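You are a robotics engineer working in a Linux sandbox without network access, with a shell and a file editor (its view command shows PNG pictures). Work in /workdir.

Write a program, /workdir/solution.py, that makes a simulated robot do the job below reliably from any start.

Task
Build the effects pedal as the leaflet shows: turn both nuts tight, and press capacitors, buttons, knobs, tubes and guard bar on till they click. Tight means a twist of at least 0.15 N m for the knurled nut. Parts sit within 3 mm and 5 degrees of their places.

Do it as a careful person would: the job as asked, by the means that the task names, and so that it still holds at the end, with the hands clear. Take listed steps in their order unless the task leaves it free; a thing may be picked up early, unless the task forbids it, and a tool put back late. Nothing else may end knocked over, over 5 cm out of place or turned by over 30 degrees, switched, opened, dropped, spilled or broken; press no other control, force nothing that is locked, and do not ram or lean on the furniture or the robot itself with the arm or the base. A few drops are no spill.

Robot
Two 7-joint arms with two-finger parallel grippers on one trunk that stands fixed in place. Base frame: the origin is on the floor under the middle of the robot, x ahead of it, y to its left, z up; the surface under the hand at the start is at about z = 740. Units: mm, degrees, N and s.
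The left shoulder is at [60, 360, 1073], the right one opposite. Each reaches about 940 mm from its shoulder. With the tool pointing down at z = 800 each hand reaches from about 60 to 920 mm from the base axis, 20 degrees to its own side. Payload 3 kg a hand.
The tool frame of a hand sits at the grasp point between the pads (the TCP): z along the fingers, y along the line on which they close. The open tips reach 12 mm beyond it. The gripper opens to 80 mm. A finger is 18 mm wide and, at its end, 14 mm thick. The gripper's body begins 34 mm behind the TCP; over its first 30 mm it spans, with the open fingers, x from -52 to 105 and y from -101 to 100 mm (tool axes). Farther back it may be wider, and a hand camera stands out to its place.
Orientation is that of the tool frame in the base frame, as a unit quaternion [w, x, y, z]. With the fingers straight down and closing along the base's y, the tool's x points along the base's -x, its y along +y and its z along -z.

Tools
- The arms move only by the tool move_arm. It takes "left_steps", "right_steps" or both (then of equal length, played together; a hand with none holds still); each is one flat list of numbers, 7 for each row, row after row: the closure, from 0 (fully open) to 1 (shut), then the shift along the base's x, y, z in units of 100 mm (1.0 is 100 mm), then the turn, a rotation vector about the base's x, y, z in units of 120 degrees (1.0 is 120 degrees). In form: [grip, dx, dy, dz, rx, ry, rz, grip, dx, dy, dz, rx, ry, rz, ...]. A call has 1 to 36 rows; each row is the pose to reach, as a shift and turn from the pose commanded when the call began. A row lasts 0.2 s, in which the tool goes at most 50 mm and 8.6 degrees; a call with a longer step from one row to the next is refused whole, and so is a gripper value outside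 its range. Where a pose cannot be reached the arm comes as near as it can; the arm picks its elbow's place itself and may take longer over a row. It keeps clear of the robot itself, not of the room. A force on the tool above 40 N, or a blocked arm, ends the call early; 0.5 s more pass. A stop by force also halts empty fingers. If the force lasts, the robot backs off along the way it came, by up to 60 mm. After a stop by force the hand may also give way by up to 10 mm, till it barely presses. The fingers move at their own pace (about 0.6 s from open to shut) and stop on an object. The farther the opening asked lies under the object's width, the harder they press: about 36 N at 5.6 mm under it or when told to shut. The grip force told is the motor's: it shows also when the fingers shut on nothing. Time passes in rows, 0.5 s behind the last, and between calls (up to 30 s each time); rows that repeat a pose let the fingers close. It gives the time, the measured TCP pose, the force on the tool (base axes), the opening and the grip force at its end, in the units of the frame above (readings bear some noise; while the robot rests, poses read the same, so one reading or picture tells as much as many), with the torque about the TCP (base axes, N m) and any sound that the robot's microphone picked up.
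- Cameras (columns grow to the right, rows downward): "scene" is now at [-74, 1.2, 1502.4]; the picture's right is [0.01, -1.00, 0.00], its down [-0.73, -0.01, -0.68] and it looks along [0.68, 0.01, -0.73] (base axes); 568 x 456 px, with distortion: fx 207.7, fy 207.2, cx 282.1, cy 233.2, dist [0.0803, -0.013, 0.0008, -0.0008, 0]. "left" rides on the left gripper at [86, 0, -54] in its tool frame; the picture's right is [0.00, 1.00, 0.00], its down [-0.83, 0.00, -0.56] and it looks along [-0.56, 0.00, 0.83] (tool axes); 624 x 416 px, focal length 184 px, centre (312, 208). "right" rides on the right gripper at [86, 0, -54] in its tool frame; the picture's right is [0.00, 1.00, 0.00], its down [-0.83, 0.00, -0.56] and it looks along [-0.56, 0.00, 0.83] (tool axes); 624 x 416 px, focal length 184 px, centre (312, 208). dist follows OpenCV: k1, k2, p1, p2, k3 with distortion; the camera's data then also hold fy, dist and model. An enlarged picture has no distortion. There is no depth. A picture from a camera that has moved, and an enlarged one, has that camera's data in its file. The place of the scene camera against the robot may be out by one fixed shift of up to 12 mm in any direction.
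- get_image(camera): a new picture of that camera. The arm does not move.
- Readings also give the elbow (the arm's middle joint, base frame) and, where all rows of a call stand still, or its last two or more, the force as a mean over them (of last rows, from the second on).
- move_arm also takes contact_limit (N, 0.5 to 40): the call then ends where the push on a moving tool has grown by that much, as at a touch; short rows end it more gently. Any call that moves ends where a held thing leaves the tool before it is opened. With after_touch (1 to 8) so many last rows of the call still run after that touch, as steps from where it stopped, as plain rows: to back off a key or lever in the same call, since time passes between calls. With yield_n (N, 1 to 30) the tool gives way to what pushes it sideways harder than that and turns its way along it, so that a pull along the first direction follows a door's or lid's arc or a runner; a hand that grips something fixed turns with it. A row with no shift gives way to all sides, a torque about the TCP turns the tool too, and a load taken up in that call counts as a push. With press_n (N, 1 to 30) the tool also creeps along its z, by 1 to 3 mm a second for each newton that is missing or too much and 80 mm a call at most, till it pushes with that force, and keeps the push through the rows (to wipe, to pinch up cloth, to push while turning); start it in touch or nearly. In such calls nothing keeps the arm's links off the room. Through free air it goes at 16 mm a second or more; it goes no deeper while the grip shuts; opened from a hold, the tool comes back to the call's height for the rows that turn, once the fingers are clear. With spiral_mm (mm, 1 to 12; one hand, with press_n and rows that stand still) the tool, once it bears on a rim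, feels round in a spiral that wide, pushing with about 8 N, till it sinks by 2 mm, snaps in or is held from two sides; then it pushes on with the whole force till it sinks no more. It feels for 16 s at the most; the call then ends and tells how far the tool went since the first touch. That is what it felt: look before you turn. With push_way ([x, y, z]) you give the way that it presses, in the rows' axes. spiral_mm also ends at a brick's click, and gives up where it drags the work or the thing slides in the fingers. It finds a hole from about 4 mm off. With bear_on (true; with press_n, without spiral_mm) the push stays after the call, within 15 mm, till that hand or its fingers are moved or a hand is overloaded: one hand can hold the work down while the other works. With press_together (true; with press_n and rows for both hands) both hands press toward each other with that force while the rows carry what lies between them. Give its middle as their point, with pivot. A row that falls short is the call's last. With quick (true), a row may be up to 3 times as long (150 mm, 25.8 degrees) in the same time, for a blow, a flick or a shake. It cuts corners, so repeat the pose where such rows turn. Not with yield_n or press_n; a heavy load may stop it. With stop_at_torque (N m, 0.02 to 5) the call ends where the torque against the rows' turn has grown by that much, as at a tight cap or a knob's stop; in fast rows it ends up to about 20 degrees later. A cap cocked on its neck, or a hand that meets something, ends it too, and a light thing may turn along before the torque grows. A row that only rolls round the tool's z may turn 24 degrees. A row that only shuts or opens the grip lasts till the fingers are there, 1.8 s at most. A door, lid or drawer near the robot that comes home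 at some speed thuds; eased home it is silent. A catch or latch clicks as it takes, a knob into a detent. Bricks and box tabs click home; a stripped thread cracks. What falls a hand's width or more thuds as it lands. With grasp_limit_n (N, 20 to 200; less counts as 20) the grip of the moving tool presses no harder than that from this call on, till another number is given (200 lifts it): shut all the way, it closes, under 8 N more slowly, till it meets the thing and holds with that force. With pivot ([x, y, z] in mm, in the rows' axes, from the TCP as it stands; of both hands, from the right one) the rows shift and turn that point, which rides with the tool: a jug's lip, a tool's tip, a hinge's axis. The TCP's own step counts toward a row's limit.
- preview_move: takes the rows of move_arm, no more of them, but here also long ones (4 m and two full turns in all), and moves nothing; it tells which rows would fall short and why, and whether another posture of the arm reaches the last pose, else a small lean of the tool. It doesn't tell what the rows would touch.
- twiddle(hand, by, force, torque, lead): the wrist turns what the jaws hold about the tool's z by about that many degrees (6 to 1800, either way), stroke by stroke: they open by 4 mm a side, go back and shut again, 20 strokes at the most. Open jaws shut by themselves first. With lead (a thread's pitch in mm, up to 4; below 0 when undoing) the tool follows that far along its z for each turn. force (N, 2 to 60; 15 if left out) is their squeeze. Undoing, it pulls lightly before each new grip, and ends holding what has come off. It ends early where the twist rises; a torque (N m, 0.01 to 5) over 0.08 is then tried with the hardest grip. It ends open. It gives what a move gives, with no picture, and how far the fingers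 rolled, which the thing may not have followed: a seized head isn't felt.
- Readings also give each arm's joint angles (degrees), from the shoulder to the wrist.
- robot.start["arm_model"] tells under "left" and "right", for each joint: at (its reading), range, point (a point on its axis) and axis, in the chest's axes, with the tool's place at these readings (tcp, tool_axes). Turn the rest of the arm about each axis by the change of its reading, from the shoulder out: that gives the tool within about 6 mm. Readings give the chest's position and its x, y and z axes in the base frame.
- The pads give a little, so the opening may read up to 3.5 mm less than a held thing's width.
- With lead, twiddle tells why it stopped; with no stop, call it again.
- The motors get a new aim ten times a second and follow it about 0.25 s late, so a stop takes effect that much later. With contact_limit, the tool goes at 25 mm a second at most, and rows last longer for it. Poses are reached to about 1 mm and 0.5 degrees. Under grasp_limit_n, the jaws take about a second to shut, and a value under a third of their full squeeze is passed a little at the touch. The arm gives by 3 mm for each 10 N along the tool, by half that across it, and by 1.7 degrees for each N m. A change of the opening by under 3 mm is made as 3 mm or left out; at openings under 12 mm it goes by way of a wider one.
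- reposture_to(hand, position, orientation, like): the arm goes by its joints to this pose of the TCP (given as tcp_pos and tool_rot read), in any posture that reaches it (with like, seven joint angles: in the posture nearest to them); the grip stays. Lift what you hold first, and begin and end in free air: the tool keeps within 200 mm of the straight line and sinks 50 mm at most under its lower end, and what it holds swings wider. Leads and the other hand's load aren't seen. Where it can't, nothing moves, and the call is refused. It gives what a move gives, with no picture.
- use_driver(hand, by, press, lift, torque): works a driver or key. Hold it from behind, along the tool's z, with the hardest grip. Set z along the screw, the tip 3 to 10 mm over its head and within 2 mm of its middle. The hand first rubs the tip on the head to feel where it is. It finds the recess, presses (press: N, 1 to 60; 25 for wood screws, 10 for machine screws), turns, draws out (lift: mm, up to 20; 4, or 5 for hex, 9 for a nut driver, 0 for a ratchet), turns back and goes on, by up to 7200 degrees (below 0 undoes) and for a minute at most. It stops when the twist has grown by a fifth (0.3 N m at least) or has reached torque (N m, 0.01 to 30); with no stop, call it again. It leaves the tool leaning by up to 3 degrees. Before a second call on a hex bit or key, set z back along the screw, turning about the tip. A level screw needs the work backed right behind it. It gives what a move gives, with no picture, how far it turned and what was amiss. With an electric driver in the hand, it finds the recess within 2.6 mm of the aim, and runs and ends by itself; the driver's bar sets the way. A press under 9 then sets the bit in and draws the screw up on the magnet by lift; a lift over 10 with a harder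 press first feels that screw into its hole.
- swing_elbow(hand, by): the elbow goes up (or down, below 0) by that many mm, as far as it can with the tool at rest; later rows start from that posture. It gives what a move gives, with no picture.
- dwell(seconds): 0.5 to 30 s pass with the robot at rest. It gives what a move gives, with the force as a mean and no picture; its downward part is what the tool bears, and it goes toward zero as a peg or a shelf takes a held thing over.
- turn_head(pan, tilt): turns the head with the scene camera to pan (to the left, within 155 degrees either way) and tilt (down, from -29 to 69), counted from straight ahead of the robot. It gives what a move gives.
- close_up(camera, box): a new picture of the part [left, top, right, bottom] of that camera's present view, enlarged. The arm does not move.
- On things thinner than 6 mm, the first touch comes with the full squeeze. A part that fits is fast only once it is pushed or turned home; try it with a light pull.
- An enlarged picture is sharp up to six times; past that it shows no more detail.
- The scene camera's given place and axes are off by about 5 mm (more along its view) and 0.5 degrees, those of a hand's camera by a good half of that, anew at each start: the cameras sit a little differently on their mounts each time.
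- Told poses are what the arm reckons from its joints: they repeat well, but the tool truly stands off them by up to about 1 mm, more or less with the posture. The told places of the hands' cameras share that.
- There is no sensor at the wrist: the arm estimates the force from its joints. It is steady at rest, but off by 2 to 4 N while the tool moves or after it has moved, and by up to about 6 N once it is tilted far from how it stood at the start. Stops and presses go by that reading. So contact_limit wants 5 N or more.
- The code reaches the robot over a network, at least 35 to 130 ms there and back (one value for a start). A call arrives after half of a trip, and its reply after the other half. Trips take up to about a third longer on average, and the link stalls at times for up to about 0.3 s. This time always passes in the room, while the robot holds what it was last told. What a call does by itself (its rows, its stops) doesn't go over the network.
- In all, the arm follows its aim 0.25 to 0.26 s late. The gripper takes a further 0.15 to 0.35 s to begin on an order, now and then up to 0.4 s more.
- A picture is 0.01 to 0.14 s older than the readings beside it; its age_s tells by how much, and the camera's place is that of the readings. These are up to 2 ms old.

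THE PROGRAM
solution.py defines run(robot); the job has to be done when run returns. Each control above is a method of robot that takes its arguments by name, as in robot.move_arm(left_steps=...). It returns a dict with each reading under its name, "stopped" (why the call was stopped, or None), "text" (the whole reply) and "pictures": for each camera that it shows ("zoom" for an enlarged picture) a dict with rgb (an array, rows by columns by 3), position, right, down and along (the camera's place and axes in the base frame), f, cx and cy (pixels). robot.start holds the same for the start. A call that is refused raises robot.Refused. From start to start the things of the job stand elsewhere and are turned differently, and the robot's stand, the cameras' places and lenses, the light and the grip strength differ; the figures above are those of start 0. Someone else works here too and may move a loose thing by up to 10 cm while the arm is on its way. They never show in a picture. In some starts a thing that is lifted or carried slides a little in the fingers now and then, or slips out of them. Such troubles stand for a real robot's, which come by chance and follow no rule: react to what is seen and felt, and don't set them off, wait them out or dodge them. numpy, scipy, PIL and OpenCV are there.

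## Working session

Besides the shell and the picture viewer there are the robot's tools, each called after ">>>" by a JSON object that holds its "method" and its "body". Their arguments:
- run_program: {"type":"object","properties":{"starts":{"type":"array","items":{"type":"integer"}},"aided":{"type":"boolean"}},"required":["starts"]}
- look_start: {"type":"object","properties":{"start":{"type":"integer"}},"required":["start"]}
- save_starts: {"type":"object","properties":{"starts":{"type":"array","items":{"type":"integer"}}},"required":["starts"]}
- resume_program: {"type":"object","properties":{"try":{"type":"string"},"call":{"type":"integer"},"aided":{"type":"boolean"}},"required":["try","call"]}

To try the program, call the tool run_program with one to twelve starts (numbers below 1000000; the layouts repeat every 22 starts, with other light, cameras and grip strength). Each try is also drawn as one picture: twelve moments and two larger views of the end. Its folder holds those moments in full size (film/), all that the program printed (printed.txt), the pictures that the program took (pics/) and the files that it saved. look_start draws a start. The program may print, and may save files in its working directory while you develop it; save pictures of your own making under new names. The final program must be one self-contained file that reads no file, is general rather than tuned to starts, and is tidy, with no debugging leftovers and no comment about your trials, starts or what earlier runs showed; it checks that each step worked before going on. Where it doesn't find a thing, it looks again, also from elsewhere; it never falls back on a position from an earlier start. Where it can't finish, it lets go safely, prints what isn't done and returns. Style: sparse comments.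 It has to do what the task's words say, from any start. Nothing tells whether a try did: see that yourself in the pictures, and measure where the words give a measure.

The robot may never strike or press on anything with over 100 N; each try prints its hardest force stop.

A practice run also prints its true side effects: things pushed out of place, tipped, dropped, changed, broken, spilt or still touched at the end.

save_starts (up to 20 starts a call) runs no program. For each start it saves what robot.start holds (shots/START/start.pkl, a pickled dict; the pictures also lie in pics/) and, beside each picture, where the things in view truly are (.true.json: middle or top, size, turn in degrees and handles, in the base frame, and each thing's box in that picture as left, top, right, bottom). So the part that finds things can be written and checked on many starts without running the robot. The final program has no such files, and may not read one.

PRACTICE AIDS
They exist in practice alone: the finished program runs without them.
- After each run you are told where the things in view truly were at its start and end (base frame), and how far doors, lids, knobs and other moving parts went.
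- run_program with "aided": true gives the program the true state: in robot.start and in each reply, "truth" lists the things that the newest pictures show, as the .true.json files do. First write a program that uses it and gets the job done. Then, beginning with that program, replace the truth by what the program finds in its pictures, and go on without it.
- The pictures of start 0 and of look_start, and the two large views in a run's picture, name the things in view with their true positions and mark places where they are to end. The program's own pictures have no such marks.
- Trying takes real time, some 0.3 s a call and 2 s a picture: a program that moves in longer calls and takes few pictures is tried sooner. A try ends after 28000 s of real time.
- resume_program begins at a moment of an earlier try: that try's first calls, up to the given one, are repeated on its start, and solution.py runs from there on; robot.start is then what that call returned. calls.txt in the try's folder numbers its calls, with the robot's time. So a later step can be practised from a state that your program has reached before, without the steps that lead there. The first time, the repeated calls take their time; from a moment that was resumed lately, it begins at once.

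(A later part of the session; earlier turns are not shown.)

>>> {"method": "run_program", "body": {"starts": [112,113,114,115,116,117,118,119,120,121,122,123]}}

```text
start 112: the program ran to its end; ended at 1426 s after 799 calls; force stops 0; side effects: none; picture: runs/033_start112/film.png
truly, at the start (base frame, mm): circuit board middle [470.0, 158.0, 777.0], turned 146.0 degrees; transformer middle [602.0, 65.0, 761.0], turned -80.0 degrees; pedal cover middle [640.0, 185.0, 772.0], turned -90.0 degrees; blue capacitor middle [643.0, -300.0, 756.0], turned -68.0 degrees; blue capacitor middle [730.0, 77.0, 756.0], turned 22.0 degrees; knurled nut middle [569.0, -246.0, 754.0], turned -115.0 degrees; knurled nut middle [575.0, -301.0, 754.0], turned 31.0 degrees; foot button middle [444.0, -123.0, 756.0], turned -98.0 degrees; foot button middle [404.0, -173.0, 752.0], turned -9.0 degrees; cream knob middle [735.0, -142.0, 757.0], turned 66.0 degrees; yellow knob middle [436.0, -256.0, 757.0], turned 78.0 degrees; teal knob middle [659.0, -178.0, 757.0], turned 74.0 degrees; amplifier tube middle [456.0, -29.0, 759.0], turned -164.0 degrees; amplifier tube middle [705.0, -62.0, 759.0], turned 136.0 degrees; guard bar middle [690.0, -290.0, 783.0], turned -90.0 degrees; pedal base middle [605.0, -60.0, 783.0], turned -90.0 degrees
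truly, at the end (base frame, mm): circuit board middle [633.0, -59.0, 787.0], turned -91.0 degrees; transformer middle [573.0, -58.0, 772.0], turned -91.0 degrees; pedal cover middle [607.0, -58.0, 778.0], turned -91.0 degrees; blue capacitor middle [648.0, -6.0, 779.0], turned -110.0 degrees; blue capacitor middle [646.0, -112.0, 779.0], turned -50.0 degrees; knurled nut middle [572.0, -6.0, 802.0], turned -122.0 degrees; knurled nut middle [570.0, -110.0, 802.0], turned 31.0 degrees; foot button middle [570.0, -110.0, 816.0], turned -99.0 degrees; foot button middle [572.0, -6.0, 816.0], turned 115.0 degrees; cream knob middle [615.0, -14.0, 807.0], turned 80.0 degrees; yellow knob middle [614.0, -58.0, 807.0], turned 92.0 degrees; teal knob middle [614.0, -102.0, 807.0], turned -31.0 degrees; amplifier tube middle [648.0, -35.0, 811.0], turned -164.0 degrees; amplifier tube middle [647.0, -83.0, 811.0], turned -146.0 degrees; guard bar middle [647.0, -59.0, 827.0], turned 89.0 degrees; blue plug middle [871.0, -547.0, 746.0], turned 90.0 degrees
Setback: the nut is not where it was seen.
Setback: the button seems to have moved.
Setback: the guard bar slipped out of the right hand.
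The pedal is built.

start 113: the program ran to its end; ended at 1221 s after 694 calls; force stops 0; side effects: none; picture: runs/033_start113/film.png
truly, at the start (base frame, mm): circuit board middle [483.0, 278.0, 774.0], turned 28.0 degrees; transformer middle [527.0, -116.0, 761.0], turned -136.0 degrees; pedal cover middle [654.0, 310.0, 772.0], turned -80.0 degrees; blue capacitor middle [429.0, -64.0, 756.0], turned 17.0 degrees; blue capacitor middle [513.0, 5.0, 756.0], turned -18.0 degrees; knurled nut middle [472.0, -3.0, 754.0], turned 162.0 degrees; knurled nut middle [694.0, 11.0, 754.0], turned -173.0 degrees; foot button middle [453.0, -164.0, 756.0], turned -82.0 degrees; foot button middle [595.0, -123.0, 756.0], turned -28.0 degrees; cream knob middle [394.0, -182.0, 749.0], turned -93.0 degrees; yellow knob middle [424.0, -107.0, 757.0], turned -168.0 degrees; teal knob middle [730.0, -236.0, 757.0], turned -109.0 degrees; amplifier tube middle [405.0, -310.0, 750.0], turned -163.0 degrees; amplifier tube middle [741.0, -72.0, 759.0], turned 37.0 degrees; guard bar middle [690.0, -190.0, 783.0], turned -90.0 degrees; pedal base middle [605.0, 40.0, 783.0], turned -90.0 degrees
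truly, at the end (base frame, mm): circuit board middle [631.0, 43.0, 787.0], turned -90.0 degrees; transformer middle [571.0, 42.0, 772.0], turned -89.0 degrees; pedal cover middle [606.0, 42.0, 778.0], turned -89.0 degrees; blue capacitor middle [645.0, 96.0, 779.0], turned -109.0 degrees; knurled nut middle [570.0, -10.0, 802.0], turned 154.0 degrees; knurled nut middle [569.0, 94.0, 802.0], turned -86.0 degrees; foot button middle [569.0, 94.0, 816.0], turned -66.0 degrees; foot button middle [570.0, -10.0, 816.0], turned 2.0 degrees; cream knob middle [612.0, 87.0, 807.0], turned -86.0 degrees; yellow knob middle [612.0, 43.0, 807.0], turned -167.0 degrees; teal knob middle [613.0, -1.0, 807.0], turned 12.0 degrees; amplifier tube middle [645.0, 67.0, 811.0], turned -162.0 degrees; amplifier tube middle [645.0, 19.0, 811.0], turned 138.0 degrees; guard bar middle [646.0, 43.0, 827.0], turned -89.0 degrees; teal t-shirt middle [879.0, 532.0, 783.0], its own corners (two of the hem, then the upper outer ends) [[971.0, 542.0, 743.0], [868.0, 517.0, 743.0], [962.0, 644.0, 755.0], [947.0, 473.0, 741.0]], the middle of its top edge [769.0, 564.0, 745.0], 12% lying open; purple plug middle [871.0, -517.0, 746.0], turned 90.0 degrees
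The pedal is built.

start 114: the program ran to its end; ended at 1184 s after 698 calls; force stops 0; side effects: none; picture: runs/033_start114/film.png
truly, at the start (base frame, mm): circuit board middle [466.0, 191.0, 775.0], turned 130.0 degrees; transformer middle [681.0, -186.0, 761.0], turned 62.0 degrees; pedal cover middle [643.0, 223.0, 772.0], turned 26.0 degrees; blue capacitor middle [422.0, -326.0, 756.0], turned -51.0 degrees; blue capacitor middle [435.0, -182.0, 756.0], turned -94.0 degrees; knurled nut middle [731.0, -70.0, 754.0], turned -23.0 degrees; knurled nut middle [605.0, -236.0, 754.0], turned -30.0 degrees; foot button middle [511.0, -248.0, 756.0], turned -157.0 degrees; foot button middle [630.0, -313.0, 756.0], turned 33.0 degrees; cream knob middle [430.0, -265.0, 757.0], turned -33.0 degrees; yellow knob middle [520.0, -45.0, 757.0], turned 82.0 degrees; teal knob middle [528.0, -173.0, 757.0], turned 83.0 degrees; amplifier tube middle [422.0, -130.0, 759.0], turned 82.0 degrees; amplifier tube middle [486.0, -134.0, 759.0], turned 19.0 degrees; guard bar middle [690.0, -290.0, 783.0], turned -90.0 degrees; pedal base middle [605.0, -60.0, 783.0], turned -90.0 degrees
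truly, at the end (base frame, mm): circuit board middle [633.0, -62.0, 787.0], turned -90.0 degrees; transformer middle [572.0, -61.0, 772.0], turned 90.0 degrees; pedal cover middle [607.0, -62.0, 778.0], turned -90.0 degrees; blue capacitor middle [647.0, -115.0, 779.0], turned -49.0 degrees; blue capacitor middle [647.0, -9.0, 779.0], turned -110.0 degrees; knurled nut middle [571.0, -113.0, 802.0], turned 6.0 degrees; knurled nut middle [571.0, -9.0, 802.0], turned -6.0 degrees; foot button middle [571.0, -113.0, 816.0], turned -142.0 degrees; foot button middle [571.0, -9.0, 816.0], turned 78.0 degrees; cream knob middle [614.0, -18.0, 807.0], turned -48.0 degrees; yellow knob middle [614.0, -62.0, 807.0], turned 142.0 degrees; teal knob middle [614.0, -106.0, 807.0], turned 97.0 degrees; amplifier tube middle [647.0, -38.0, 811.0], turned -164.0 degrees; amplifier tube middle [647.0, -86.0, 811.0], turned -44.0 degrees; guard bar middle [647.0, -62.0, 827.0], turned -90.0 degrees; blue plug middle [871.0, -547.0, 746.0], turned 90.0 degrees
The pedal is built.

start 115: the program ran to its end; ended at 449 s after 200 calls; force stops 0; side effects: none; picture: runs/033_start115/film.png
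truly, at the start (base frame, mm): circuit board middle [600.0, 235.0, 778.0], turned -90.0 degrees; transformer middle [767.0, -130.0, 761.0], turned -3.0 degrees; pedal cover middle [740.0, 235.0, 772.0], turned -90.0 degrees; blue capacitor middle [550.0, 26.0, 756.0], turned -59.0 degrees; blue capacitor middle [579.0, 135.0, 756.0], turned -45.0 degrees; knurled nut middle [686.0, 123.0, 754.0], turned -165.0 degrees; knurled nut middle [592.0, -75.0, 754.0], turned -61.0 degrees; foot button middle [835.0, -65.0, 756.0], turned -71.0 degrees; foot button middle [525.0, -80.0, 756.0], turned -178.0 degrees; cream knob middle [625.0, -202.0, 757.0], turned 141.0 degrees; yellow knob middle [755.0, -262.0, 757.0], turned -70.0 degrees; teal knob middle [816.0, 52.0, 757.0], turned -85.0 degrees; amplifier tube middle [581.0, -121.0, 759.0], turned -94.0 degrees; amplifier tube middle [683.0, -174.0, 759.0], turned -43.0 degrees; guard bar middle [790.0, -240.0, 783.0], turned -90.0 degrees; pedal base middle [705.0, -10.0, 783.0], turned -90.0 degrees
truly, at the end (base frame, mm): circuit board middle [733.0, -10.0, 787.0], turned -90.0 degrees; transformer middle [673.0, -9.0, 772.0], turned 90.0 degrees; pedal cover middle [740.0, 235.0, 772.0], turned -90.0 degrees; blue capacitor middle [550.0, 26.0, 756.0], turned -59.0 degrees; blue capacitor middle [576.0, -19.0, 756.0], turned 1.0 degrees; knurled nut middle [686.0, 123.0, 754.0], turned -165.0 degrees; knurled nut middle [592.0, -75.0, 754.0], turned -61.0 degrees; foot button middle [835.0, -65.0, 756.0], turned -71.0 degrees; foot button middle [525.0, -80.0, 756.0], turned -178.0 degrees; cream knob middle [625.0, -202.0, 757.0], turned 141.0 degrees; yellow knob middle [755.0, -262.0, 757.0], turned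 -70.0 degrees; teal knob middle [816.0, 52.0, 757.0], turned -85.0 degrees; amplifier tube middle [581.0, -121.0, 759.0], turned -94.0 degrees; amplifier tube middle [683.0, -174.0, 759.0], turned -43.0 degrees; guard bar middle [790.0, -240.0, 783.0], turned -90.0 degrees
Setback: the transformer seems to have moved.
Setback: the transformer is not where it was seen.
Setback: the capacitor slipped out of the right hand.
Setback: there is no way to take the capacitor.
Setback: there is no way to take the capacitor.
Setback: there is no way to take the capacitor.
Setback: there is no way to take the capacitor.
Setback: there is no way to take the capacitor.
Setback: there is no way to take the capacitor.
Setback: there is no way to take the capacitor.
Setback: there is no way to take the capacitor.
Setback: there is no way to take the capacitor.
Setback: there is no way to take the capacitor.
Setback: there is no way to take the capacitor.
Setback: there is no way to take the capacitor.
Setback: there is no way to take the capacitor.
Setback: there is no way to take the capacitor.
Setback: there is no way to take the capacitor.
Setback: there is no way to take the capacitor.
Setback: there is no way to take the capacitor.
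Setback: there is no way to take the capacitor.
Stopped: the capacitor could not be fitted.
Not done: capacitor, capacitor, cover, nut, nut, button, button, cream knob, yellow knob, teal knob, tube, tube, guard bar

start 116: the program ran to its end; ended at 1307 s after 742 calls; force stops 0; side effects: none; picture: runs/033_start116/film.png
truly, at the start (base frame, mm): circuit board middle [563.0, 265.0, 777.0], turned -75.0 degrees; transformer middle [468.0, 242.0, 761.0], turned -53.0 degrees; pedal cover middle [743.0, 211.0, 772.0], turned -90.0 degrees; blue capacitor middle [456.0, 140.0, 747.0], turned -180.0 degrees; blue capacitor middle [627.0, 117.0, 756.0], turned 21.0 degrees; knurled nut middle [623.0, 153.0, 754.0], turned 77.0 degrees; knurled nut middle [672.0, -120.0, 754.0], turned 92.0 degrees; foot button middle [754.0, 43.0, 756.0], turned -65.0 degrees; foot button middle [788.0, -201.0, 756.0], turned 151.0 degrees; cream knob middle [504.0, -29.0, 757.0], turned -89.0 degrees; yellow knob middle [443.0, -76.0, 749.0], turned -94.0 degrees; teal knob middle [538.0, 38.0, 757.0], turned -127.0 degrees; amplifier tube middle [483.0, -131.0, 759.0], turned -91.0 degrees; amplifier tube middle [786.0, -131.0, 759.0], turned 122.0 degrees; guard bar middle [740.0, -240.0, 783.0], turned -90.0 degrees; pedal base middle [655.0, -10.0, 783.0], turned -90.0 degrees
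truly, at the end (base frame, mm): circuit board middle [682.0, -10.0, 787.0], turned -91.0 degrees; transformer middle [622.0, -8.0, 772.0], turned -91.0 degrees; pedal cover middle [656.0, -9.0, 778.0], turned -91.0 degrees; blue capacitor middle [696.0, -63.0, 779.0], turned -50.0 degrees; blue capacitor middle [697.0, 43.0, 779.0], turned -105.0 degrees; knurled nut middle [620.0, 44.0, 802.0], turned 54.0 degrees; knurled nut middle [619.0, -60.0, 802.0], turned 46.0 degrees; foot button middle [620.0, 44.0, 816.0], turned 10.0 degrees; foot button middle [619.0, -60.0, 816.0], turned -156.0 degrees; cream knob middle [664.0, 35.0, 807.0], turned -75.0 degrees; yellow knob middle [663.0, -9.0, 807.0], turned 114.0 degrees; teal knob middle [663.0, -53.0, 807.0], turned -173.0 degrees; amplifier tube middle [696.0, -34.0, 811.0], turned 137.0 degrees; amplifier tube middle [697.0, 14.0, 811.0], turned -164.0 degrees; guard bar middle [696.0, -9.0, 827.0], turned -91.0 degrees; teal t-shirt middle [929.0, 482.0, 783.0], its own corners (two of the hem, then the upper outer ends) [[1021.0, 492.0, 743.0], [918.0, 467.0, 743.0], [1012.0, 594.0, 755.0], [997.0, 423.0, 741.0]], the middle of its top edge [819.0, 514.0, 745.0], 12% lying open
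Setback: the circuit board seems to have moved.
Setback: the circuit board is not where it was seen.
The pedal is built.

start 117: the program ran to its end; ended at 1340 s after 771 calls; force stops 0; side effects: none; picture: runs/033_start117/film.png
truly, at the start (base frame, mm): circuit board middle [550.0, 235.0, 778.0], turned -90.0 degrees; transformer middle [593.0, -156.0, 761.0], turned 175.0 degrees; pedal cover middle [701.0, 272.0, 772.0], turned 138.0 degrees; blue capacitor middle [762.0, -76.0, 756.0], turned 156.0 degrees; blue capacitor middle [566.0, 75.0, 756.0], turned 6.0 degrees; knurled nut middle [475.0, -62.0, 754.0], turned 114.0 degrees; knurled nut middle [596.0, -203.0, 754.0], turned 37.0 degrees; foot button middle [488.0, 130.0, 756.0], turned -64.0 degrees; foot button middle [507.0, -142.0, 756.0], turned 54.0 degrees; cream knob middle [442.0, -185.0, 749.0], turned 79.0 degrees; yellow knob middle [445.0, -348.0, 749.0], turned -73.0 degrees; teal knob middle [518.0, -10.0, 757.0], turned 45.0 degrees; amplifier tube middle [668.0, -255.0, 759.0], turned -110.0 degrees; amplifier tube middle [799.0, -277.0, 759.0], turned -1.0 degrees; guard bar middle [740.0, -240.0, 783.0], turned -90.0 degrees; pedal base middle [655.0, -10.0, 783.0], turned -90.0 degrees
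truly, at the end (base frame, mm): circuit board middle [683.0, -10.0, 787.0], turned -92.0 degrees; transformer middle [622.0, -7.0, 772.0], turned -92.0 degrees; pedal cover middle [656.0, -9.0, 778.0], turned -92.0 degrees; blue capacitor middle [699.0, 42.0, 779.0], turned 68.0 degrees; blue capacitor middle [694.0, -64.0, 779.0], turned -52.0 degrees; knurled nut middle [618.0, -59.0, 802.0], turned 83.0 degrees; knurled nut middle [622.0, 45.0, 802.0], turned 26.0 degrees; foot button middle [622.0, 45.0, 816.0], turned -67.0 degrees; foot button middle [618.0, -59.0, 816.0], turned 52.0 degrees; cream knob middle [665.0, 35.0, 807.0], turned -175.0 degrees; yellow knob middle [664.0, -9.0, 807.0], turned 53.0 degrees; teal knob middle [662.0, -53.0, 807.0], turned 42.0 degrees; amplifier tube middle [698.0, 13.0, 811.0], turned -166.0 degrees; amplifier tube middle [695.0, -35.0, 811.0], turned -46.0 degrees; guard bar middle [696.0, -10.0, 827.0], turned -92.0 degrees; teal t-shirt middle [929.0, 482.0, 783.0], its own corners (two of the hem, then the upper outer ends) [[1021.0, 492.0, 743.0], [918.0, 467.0, 743.0], [1012.0, 594.0, 755.0], [997.0, 423.0, 741.0]], the middle of its top edge [819.0, 514.0, 745.0], 12% lying open
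The pedal is built.

start 118: the program ran to its end; ended at 1308 s after 725 calls; force stops 0; side effects: none; picture: runs/033_start118/film.png
truly, at the start (base frame, mm): circuit board middle [461.0, 322.0, 775.0], turned 150.0 degrees; transformer middle [539.0, 162.0, 761.0], turned 90.0 degrees; pedal cover middle [640.0, 285.0, 772.0], turned -90.0 degrees; blue capacitor middle [404.0, -278.0, 750.0], turned 175.0 degrees; blue capacitor middle [518.0, 101.0, 756.0], turned 105.0 degrees; knurled nut middle [431.0, -192.0, 754.0], turned 155.0 degrees; knurled nut middle [500.0, -78.0, 754.0], turned -112.0 degrees; foot button middle [482.0, -210.0, 756.0], turned 123.0 degrees; foot button middle [728.0, -75.0, 756.0], turned -35.0 degrees; cream knob middle [745.0, -233.0, 757.0], turned 112.0 degrees; yellow knob middle [607.0, -149.0, 757.0], turned -173.0 degrees; teal knob middle [431.0, 65.0, 757.0], turned 102.0 degrees; amplifier tube middle [638.0, -108.0, 759.0], turned 60.0 degrees; amplifier tube middle [489.0, 59.0, 759.0], turned -124.0 degrees; guard bar middle [690.0, -190.0, 783.0], turned -90.0 degrees; pedal base middle [605.0, 40.0, 783.0], turned -90.0 degrees
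truly, at the end (base frame, mm): circuit board middle [631.0, 41.0, 787.0], turned -90.0 degrees; transformer middle [571.0, 41.0, 772.0], turned 91.0 degrees; pedal cover middle [605.0, 41.0, 778.0], turned -90.0 degrees; blue capacitor middle [646.0, -12.0, 779.0], turned 110.0 degrees; knurled nut middle [568.0, 93.0, 802.0], turned 144.0 degrees; knurled nut middle [569.0, -11.0, 802.0], turned -126.0 degrees; foot button middle [568.0, 93.0, 816.0], turned 152.0 degrees; foot button middle [569.0, -11.0, 816.0], turned -49.0 degrees; cream knob middle [612.0, 85.0, 807.0], turned 146.0 degrees; yellow knob middle [612.0, 41.0, 807.0], turned -127.0 degrees; teal knob middle [613.0, -3.0, 807.0], turned 108.0 degrees; amplifier tube middle [646.0, 17.0, 811.0], turned -42.0 degrees; amplifier tube middle [645.0, 65.0, 811.0], turned -162.0 degrees; guard bar middle [645.0, 41.0, 827.0], turned -90.0 degrees; teal t-shirt middle [879.0, 532.0, 783.0], its own corners (two of the hem, then the upper outer ends) [[971.0, 542.0, 743.0], [868.0, 517.0, 743.0], [962.0, 644.0, 755.0], [947.0, 473.0, 741.0]], the middle of its top edge [769.0, 564.0, 745.0], 12% lying open; purple plug middle [871.0, -518.0, 746.0], turned 90.0 degrees
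Setback: the nut slipped out of the right hand.
Setback: the nut slipped out of the right hand.
The pedal is built.

start 119: the program ran to its end; ended at 1237 s after 695 calls; force stops 0; side effects: none; picture: runs/033_start119/film.png
truly, at the start (base frame, mm): circuit board middle [293.0, 268.0, 770.0], turned 76.0 degrees; transformer middle [421.0, 137.0, 761.0], turned -68.0 degrees; pedal cover middle [496.0, 283.0, 772.0], turned -138.0 degrees; blue capacitor middle [563.0, 70.0, 756.0], turned -12.0 degrees; blue capacitor middle [275.0, 28.0, 756.0], turned 0.0 degrees; knurled nut middle [277.0, -90.0, 754.0], turned 145.0 degrees; knurled nut middle [390.0, -239.0, 754.0], turned -49.0 degrees; foot button middle [283.0, -179.0, 756.0], turned -66.0 degrees; foot button middle [338.0, -91.0, 756.0], turned -107.0 degrees; cream knob middle [584.0, -12.0, 757.0], turned 124.0 degrees; yellow knob middle [269.0, -22.0, 757.0], turned 43.0 degrees; teal knob middle [506.0, -137.0, 757.0], turned -159.0 degrees; amplifier tube middle [549.0, -77.0, 759.0], turned 86.0 degrees; amplifier tube middle [278.0, -296.0, 759.0], turned 84.0 degrees; guard bar middle [540.0, -240.0, 783.0], turned -90.0 degrees; red plug middle [721.0, -392.0, 746.0], turned 90.0 degrees
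truly, at the end (base frame, mm): circuit board middle [483.0, -11.0, 787.0], turned -91.0 degrees; transformer middle [422.0, -10.0, 772.0], turned -91.0 degrees; pedal cover middle [457.0, -11.0, 778.0], turned -91.0 degrees; blue capacitor middle [496.0, -64.0, 779.0], turned 109.0 degrees; knurled nut middle [420.0, -62.0, 802.0], turned 127.0 degrees; knurled nut middle [421.0, 42.0, 802.0], turned -42.0 degrees; foot button middle [420.0, -62.0, 816.0], turned -22.0 degrees; foot button middle [421.0, 42.0, 816.0], turned -78.0 degrees; cream knob middle [464.0, 33.0, 807.0], turned 139.0 degrees; yellow knob middle [464.0, -11.0, 807.0], turned 56.0 degrees; teal knob middle [463.0, -55.0, 807.0], turned 155.0 degrees; amplifier tube middle [497.0, 13.0, 811.0], turned -165.0 degrees; amplifier tube middle [496.0, -35.0, 811.0], turned -44.0 degrees; guard bar middle [497.0, -11.0, 827.0], turned -90.0 degrees; teal t-shirt middle [729.0, 482.0, 783.0], its own corners (two of the hem, then the upper outer ends) [[821.0, 492.0, 743.0], [718.0, 467.0, 743.0], [812.0, 594.0, 755.0], [797.0, 423.0, 741.0]], the middle of its top edge [619.0, 514.0, 745.0], 12% lying open; purple plug middle [721.0, -568.0, 746.0], turned 90.0 degrees
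The pedal is built.

start 120: the program ran to its end; ended at 1531 s after 864 calls; force stops 0; side effects: none; picture: runs/033_start120/film.png
truly, at the start (base frame, mm): circuit board middle [606.0, 185.0, 770.0], turned -63.0 degrees; transformer middle [756.0, 224.0, 761.0], turned -105.0 degrees; pedal cover middle [822.0, 339.0, 772.0], turned -176.0 degrees; blue capacitor middle [658.0, 90.0, 756.0], turned -4.0 degrees; blue capacitor middle [892.0, -91.0, 756.0], turned -31.0 degrees; knurled nut middle [729.0, -54.0, 754.0], turned 161.0 degrees; knurled nut middle [567.0, 51.0, 754.0], turned 19.0 degrees; foot button middle [627.0, -41.0, 756.0], turned 35.0 degrees; foot button middle [622.0, 72.0, 756.0], turned -178.0 degrees; cream knob middle [863.0, 155.0, 757.0], turned 161.0 degrees; yellow knob middle [809.0, -102.0, 757.0], turned 172.0 degrees; teal knob middle [546.0, -110.0, 749.0], turned -75.0 degrees; amplifier tube middle [580.0, -22.0, 759.0], turned 110.0 degrees; amplifier tube middle [659.0, -150.0, 759.0], turned -170.0 degrees; guard bar middle [840.0, -140.0, 783.0], turned -90.0 degrees; pedal base middle [755.0, 90.0, 783.0], turned -90.0 degrees
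truly, at the end (base frame, mm): circuit board middle [782.0, 88.0, 787.0], turned -92.0 degrees; transformer middle [721.0, 91.0, 772.0], turned -92.0 degrees; pedal cover middle [756.0, 90.0, 778.0], turned -92.0 degrees; blue capacitor middle [798.0, 141.0, 779.0], turned -115.0 degrees; blue capacitor middle [794.0, 35.0, 779.0], turned -70.0 degrees; knurled nut middle [718.0, 39.0, 802.0], turned 111.0 degrees; knurled nut middle [721.0, 143.0, 802.0], turned 14.0 degrees; foot button middle [718.0, 39.0, 816.0], turned 34.0 degrees; foot button middle [721.0, 143.0, 816.0], turned 150.0 degrees; cream knob middle [765.0, 133.0, 807.0], turned -65.0 degrees; yellow knob middle [763.0, 89.0, 807.0], turned 140.0 degrees; teal knob middle [762.0, 45.0, 807.0], turned -85.0 degrees; amplifier tube middle [797.0, 112.0, 811.0], turned -164.0 degrees; amplifier tube middle [795.0, 64.0, 811.0], turned 90.0 degrees; guard bar middle [796.0, 88.0, 827.0], turned -92.0 degrees
The pedal is built.

start 121: the program ran to its end; ended at 1408 s after 788 calls; force stops 0; side effects: none; picture: runs/033_start121/film.png
truly, at the start (base frame, mm): circuit board middle [593.0, 115.0, 777.0], turned 98.0 degrees; transformer middle [501.0, -65.0, 758.0], turned 110.0 degrees; pedal cover middle [742.0, 209.0, 772.0], turned 22.0 degrees; blue capacitor middle [581.0, -152.0, 756.0], turned 104.0 degrees; blue capacitor middle [503.0, -318.0, 747.0], turned -178.0 degrees; knurled nut middle [576.0, -289.0, 754.0], turned 35.0 degrees; knurled nut middle [530.0, -270.0, 754.0], turned 18.0 degrees; foot button middle [803.0, 85.0, 756.0], turned 13.0 degrees; foot button middle [543.0, -166.0, 756.0], turned -67.0 degrees; cream knob middle [811.0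, -197.0, 757.0], turned -118.0 degrees; yellow knob middle [753.0, -317.0, 757.0], turned -133.0 degrees; teal knob middle [609.0, -7.0, 757.0], turned -118.0 degrees; amplifier tube middle [744.0, -206.0, 759.0], turned 25.0 degrees; amplifier tube middle [602.0, -61.0, 759.0], turned -66.0 degrees; guard bar middle [790.0, -290.0, 783.0], turned -90.0 degrees; pedal base middle [705.0, -60.0, 783.0], turned -90.0 degrees
truly, at the end (base frame, mm): circuit board middle [731.0, -60.0, 787.0], turned -90.0 degrees; transformer middle [671.0, -61.0, 772.0], turned 90.0 degrees; pedal cover middle [705.0, -61.0, 778.0], turned -90.0 degrees; blue capacitor middle [745.0, -113.0, 779.0], turned 131.0 degrees; blue capacitor middle [745.0, -7.0, 779.0], turned 117.0 degrees; knurled nut middle [669.0, -9.0, 802.0], turned 14.0 degrees; knurled nut middle [669.0, -113.0, 802.0], turned 5.0 degrees; foot button middle [669.0, -9.0, 816.0], turned -2.0 degrees; foot button middle [669.0, -113.0, 816.0], turned -66.0 degrees; cream knob middle [712.0, -16.0, 807.0], turned -88.0 degrees; yellow knob middle [712.0, -60.0, 807.0], turned -87.0 degrees; teal knob middle [712.0, -104.0, 807.0], turned 123.0 degrees; amplifier tube middle [745.0, -84.0, 811.0], turned -42.0 degrees; amplifier tube middle [745.0, -36.0, 811.0], turned 17.0 degrees; guard bar middle [745.0, -61.0, 827.0], turned -90.0 degrees
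The pedal is built.

start 122: the program ran to its end; ended at 1259 s after 723 calls; force stops 0; side effects: none; picture: runs/033_start122/film.png
truly, at the start (base frame, mm): circuit board middle [625.0, 224.0, 770.0], turned -173.0 degrees; transformer middle [621.0, -67.0, 761.0], turned -3.0 degrees; pedal cover middle [790.0, 235.0, 772.0], turned -90.0 degrees; blue capacitor middle [870.0, -260.0, 756.0], turned -6.0 degrees; blue capacitor middle [662.0, -117.0, 756.0], turned -92.0 degrees; knurled nut middle [605.0, 114.0, 754.0], turned -94.0 degrees; knurled nut middle [753.0, -265.0, 754.0], turned 62.0 degrees; foot button middle [821.0, 108.0, 756.0], turned 156.0 degrees; foot button middle [807.0, -211.0, 756.0], turned -161.0 degrees; cream knob middle [668.0, -169.0, 757.0], turned -12.0 degrees; yellow knob middle [597.0, -260.0, 757.0], turned -91.0 degrees; teal knob middle [685.0, 119.0, 757.0], turned 11.0 degrees; amplifier tube middle [812.0, -136.0, 759.0], turned 143.0 degrees; amplifier tube middle [589.0, -221.0, 759.0], turned 21.0 degrees; guard bar middle [840.0, -240.0, 783.0], turned -90.0 degrees; pedal base middle [755.0, -10.0, 783.0], turned -90.0 degrees
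truly, at the end (base frame, mm): circuit board middle [783.0, -12.0, 787.0], turned -91.0 degrees; transformer middle [723.0, -11.0, 772.0], turned -91.0 degrees; pedal cover middle [756.0, -11.0, 778.0], turned -91.0 degrees; blue capacitor middle [798.0, 41.0, 779.0], turned -153.0 degrees; blue capacitor middle [796.0, -65.0, 779.0], turned 128.0 degrees; knurled nut middle [721.0, 41.0, 802.0], turned -114.0 degrees; knurled nut middle [719.0, -63.0, 802.0], turned 82.0 degrees; foot button middle [721.0, 41.0, 816.0], turned 170.0 degrees; foot button middle [719.0, -63.0, 816.0], turned 92.0 degrees; cream knob middle [765.0, 33.0, 807.0], turned -39.0 degrees; yellow knob middle [764.0, -11.0, 807.0], turned -107.0 degrees; teal knob middle [763.0, -55.0, 807.0], turned 40.0 degrees; amplifier tube middle [796.0, -36.0, 811.0], turned 75.0 degrees; amplifier tube middle [797.0, 12.0, 811.0], turned 91.0 degrees; guard bar middle [796.0, -12.0, 827.0], turned -91.0 degrees
Setback: the transformer is not where it was seen.
The pedal is built.

start 123: the program ran to its end; ended at 1431 s after 840 calls; force stops 0; side effects: none; picture: runs/033_start123/film.png
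truly, at the start (base frame, mm): circuit board middle [654.0, 142.0, 770.0], turned -170.0 degrees; transformer middle [681.0, -207.0, 761.0], turned -1.0 degrees; pedal cover middle [786.0, 276.0, 772.0], turned 170.0 degrees; blue capacitor middle [753.0, 109.0, 756.0], turned 93.0 degrees; blue capacitor middle [588.0, -96.0, 756.0], turned -33.0 degrees; knurled nut middle [876.0, -299.0, 754.0], turned 174.0 degrees; knurled nut middle [888.0, -135.0, 754.0], turned -127.0 degrees; foot button middle [569.0, -3.0, 756.0], turned -128.0 degrees; foot button middle [756.0, -235.0, 756.0], turned 153.0 degrees; cream knob middle [551.0, -160.0, 749.0], turned 86.0 degrees; yellow knob middle [711.0, -257.0, 757.0], turned -146.0 degrees; teal knob middle [645.0, -128.0, 757.0], turned -164.0 degrees; amplifier tube middle [785.0, -124.0, 759.0], turned -136.0 degrees; amplifier tube middle [862.0, -57.0, 759.0], turned -58.0 degrees; guard bar middle [840.0, -240.0, 783.0], turned -90.0 degrees; pedal base middle [755.0, -10.0, 783.0], turned -90.0 degrees
truly, at the end (base frame, mm): circuit board middle [780.0, -15.0, 787.0], turned -92.0 degrees; transformer middle [720.0, -12.0, 772.0], turned 88.0 degrees; pedal cover middle [754.0, -14.0, 778.0], turned -92.0 degrees; blue capacitor middle [792.0, -69.0, 779.0], turned 106.0 degrees; blue capacitor middle [796.0, 37.0, 779.0], turned -126.0 degrees; knurled nut middle [716.0, -64.0, 802.0], turned -99.0 degrees; knurled nut middle [720.0, 40.0, 802.0], turned -161.0 degrees; foot button middle [716.0, -64.0, 816.0], turned -131.0 degrees; foot button middle [720.0, 40.0, 816.0], turned -165.0 degrees; cream knob middle [763.0, 30.0, 807.0], turned 42.0 degrees; yellow knob middle [761.0, -14.0, 807.0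], turned -89.0 degrees; teal knob middle [760.0, -58.0, 807.0], turned 163.0 degrees; amplifier tube middle [793.0, -40.0, 811.0], turned 75.0 degrees; amplifier tube middle [795.0, 8.0, 811.0], turned 90.0 degrees; guard bar middle [794.0, -16.0, 827.0], turned -92.0 degrees
Setback: the yellow knob is not where it was seen.
The pedal is built.
```

```bash
cd /workdir && cp solution.py final_b.py && ls runs/033_start115 && ls runs/033_start115/pics | tail -40 && tail -70 runs/033_start115/calls.txt | cut -c1-220
```

```text
calls.txt
film
film.png
pics
printed.txt
solution.py
174_zoom.json
174_zoom.png
176_zoom.json
176_zoom.png
179_zoom.json
179_zoom.png
181_zoom.json
181_zoom.png
184_zoom.json
184_zoom.png
186_zoom.json
186_zoom.png
189_zoom.json
189_zoom.png
191_zoom.json
191_zoom.png
193_zoom.json
193_zoom.png
196_zoom.json
196_zoom.png
198_zoom.json
198_zoom.png
200_zoom.json
200_zoom.png
203_zoom.json
203_zoom.png
205_zoom.json
205_zoom.png
207_zoom.json
207_zoom.png
210_zoom.json
210_zoom.png
212_zoom.json
212_zoom.png
214_zoom.json
214_zoom.png
217_zoom.json
217_zoom.png
227_zoom.json
227_zoom.png
131 226.8 s close_up
132 226.8 s close_up
133 226.9 s close_up
134 227.0 s close_up
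135 230.2 s move_arm
136 232.9 s move_arm
137 233.0 s close_up
138 233.2 s close_up
139 233.2 s close_up
140 233.3 s close_up
141 251.1 s move_arm
142 255.3 s move_arm
143 255.5 s close_up
144 259.6 s move_arm
145 259.7 s close_up
146 269.7 s move_arm
147 269.7 s close_up
148 278.2 s move_arm
149 278.3 s close_up
150 286.8 s move_arm
151 286.9 s close_up
152 295.6 s move_arm
153 295.7 s close_up
154 304.5 s move_arm
155 304.5 s close_up
156 313.2 s move_arm
157 313.2 s close_up
158 321.4 s move_arm
159 321.5 s close_up
160 329.9 s move_arm
161 329.9 s close_up
162 338.0 s move_arm
163 338.1 s close_up
164 345.8 s move_arm
165 345.8 s close_up
166 353.7 s move_arm
167 353.7 s close_up
168 361.8 s move_arm
169 361.8 s close_up
170 369.9 s move_arm
171 370.0 s close_up
172 378.1 s move_arm
173 378.2 s close_up
174 386.5 s move_arm
175 386.6 s close_up
176 394.7 s move_arm
177 394.7 s close_up
178 402.7 s move_arm
179 402.7 s close_up
180 410.9 s move_arm
181 410.9 s close_up
182 418.9 s move_arm
183 419.0 s close_up
184 420.0 s move_arm
185 421.1 s move_arm
186 422.1 s move_arm
187 423.0 s move_arm
188 425.0 s move_arm
189 426.6 s move_arm
190 427.9 s move_arm
191 429.5 s move_arm
192 435.1 s move_arm
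193 435.1 s close_up
194 436.3 s move_arm
195 437.3 s move_arm
196 438.2 s move_arm
197 440.0 s move_arm
198 441.5 s move_arm
199 443.3 s move_arm
200 448.9 s move_arm
```

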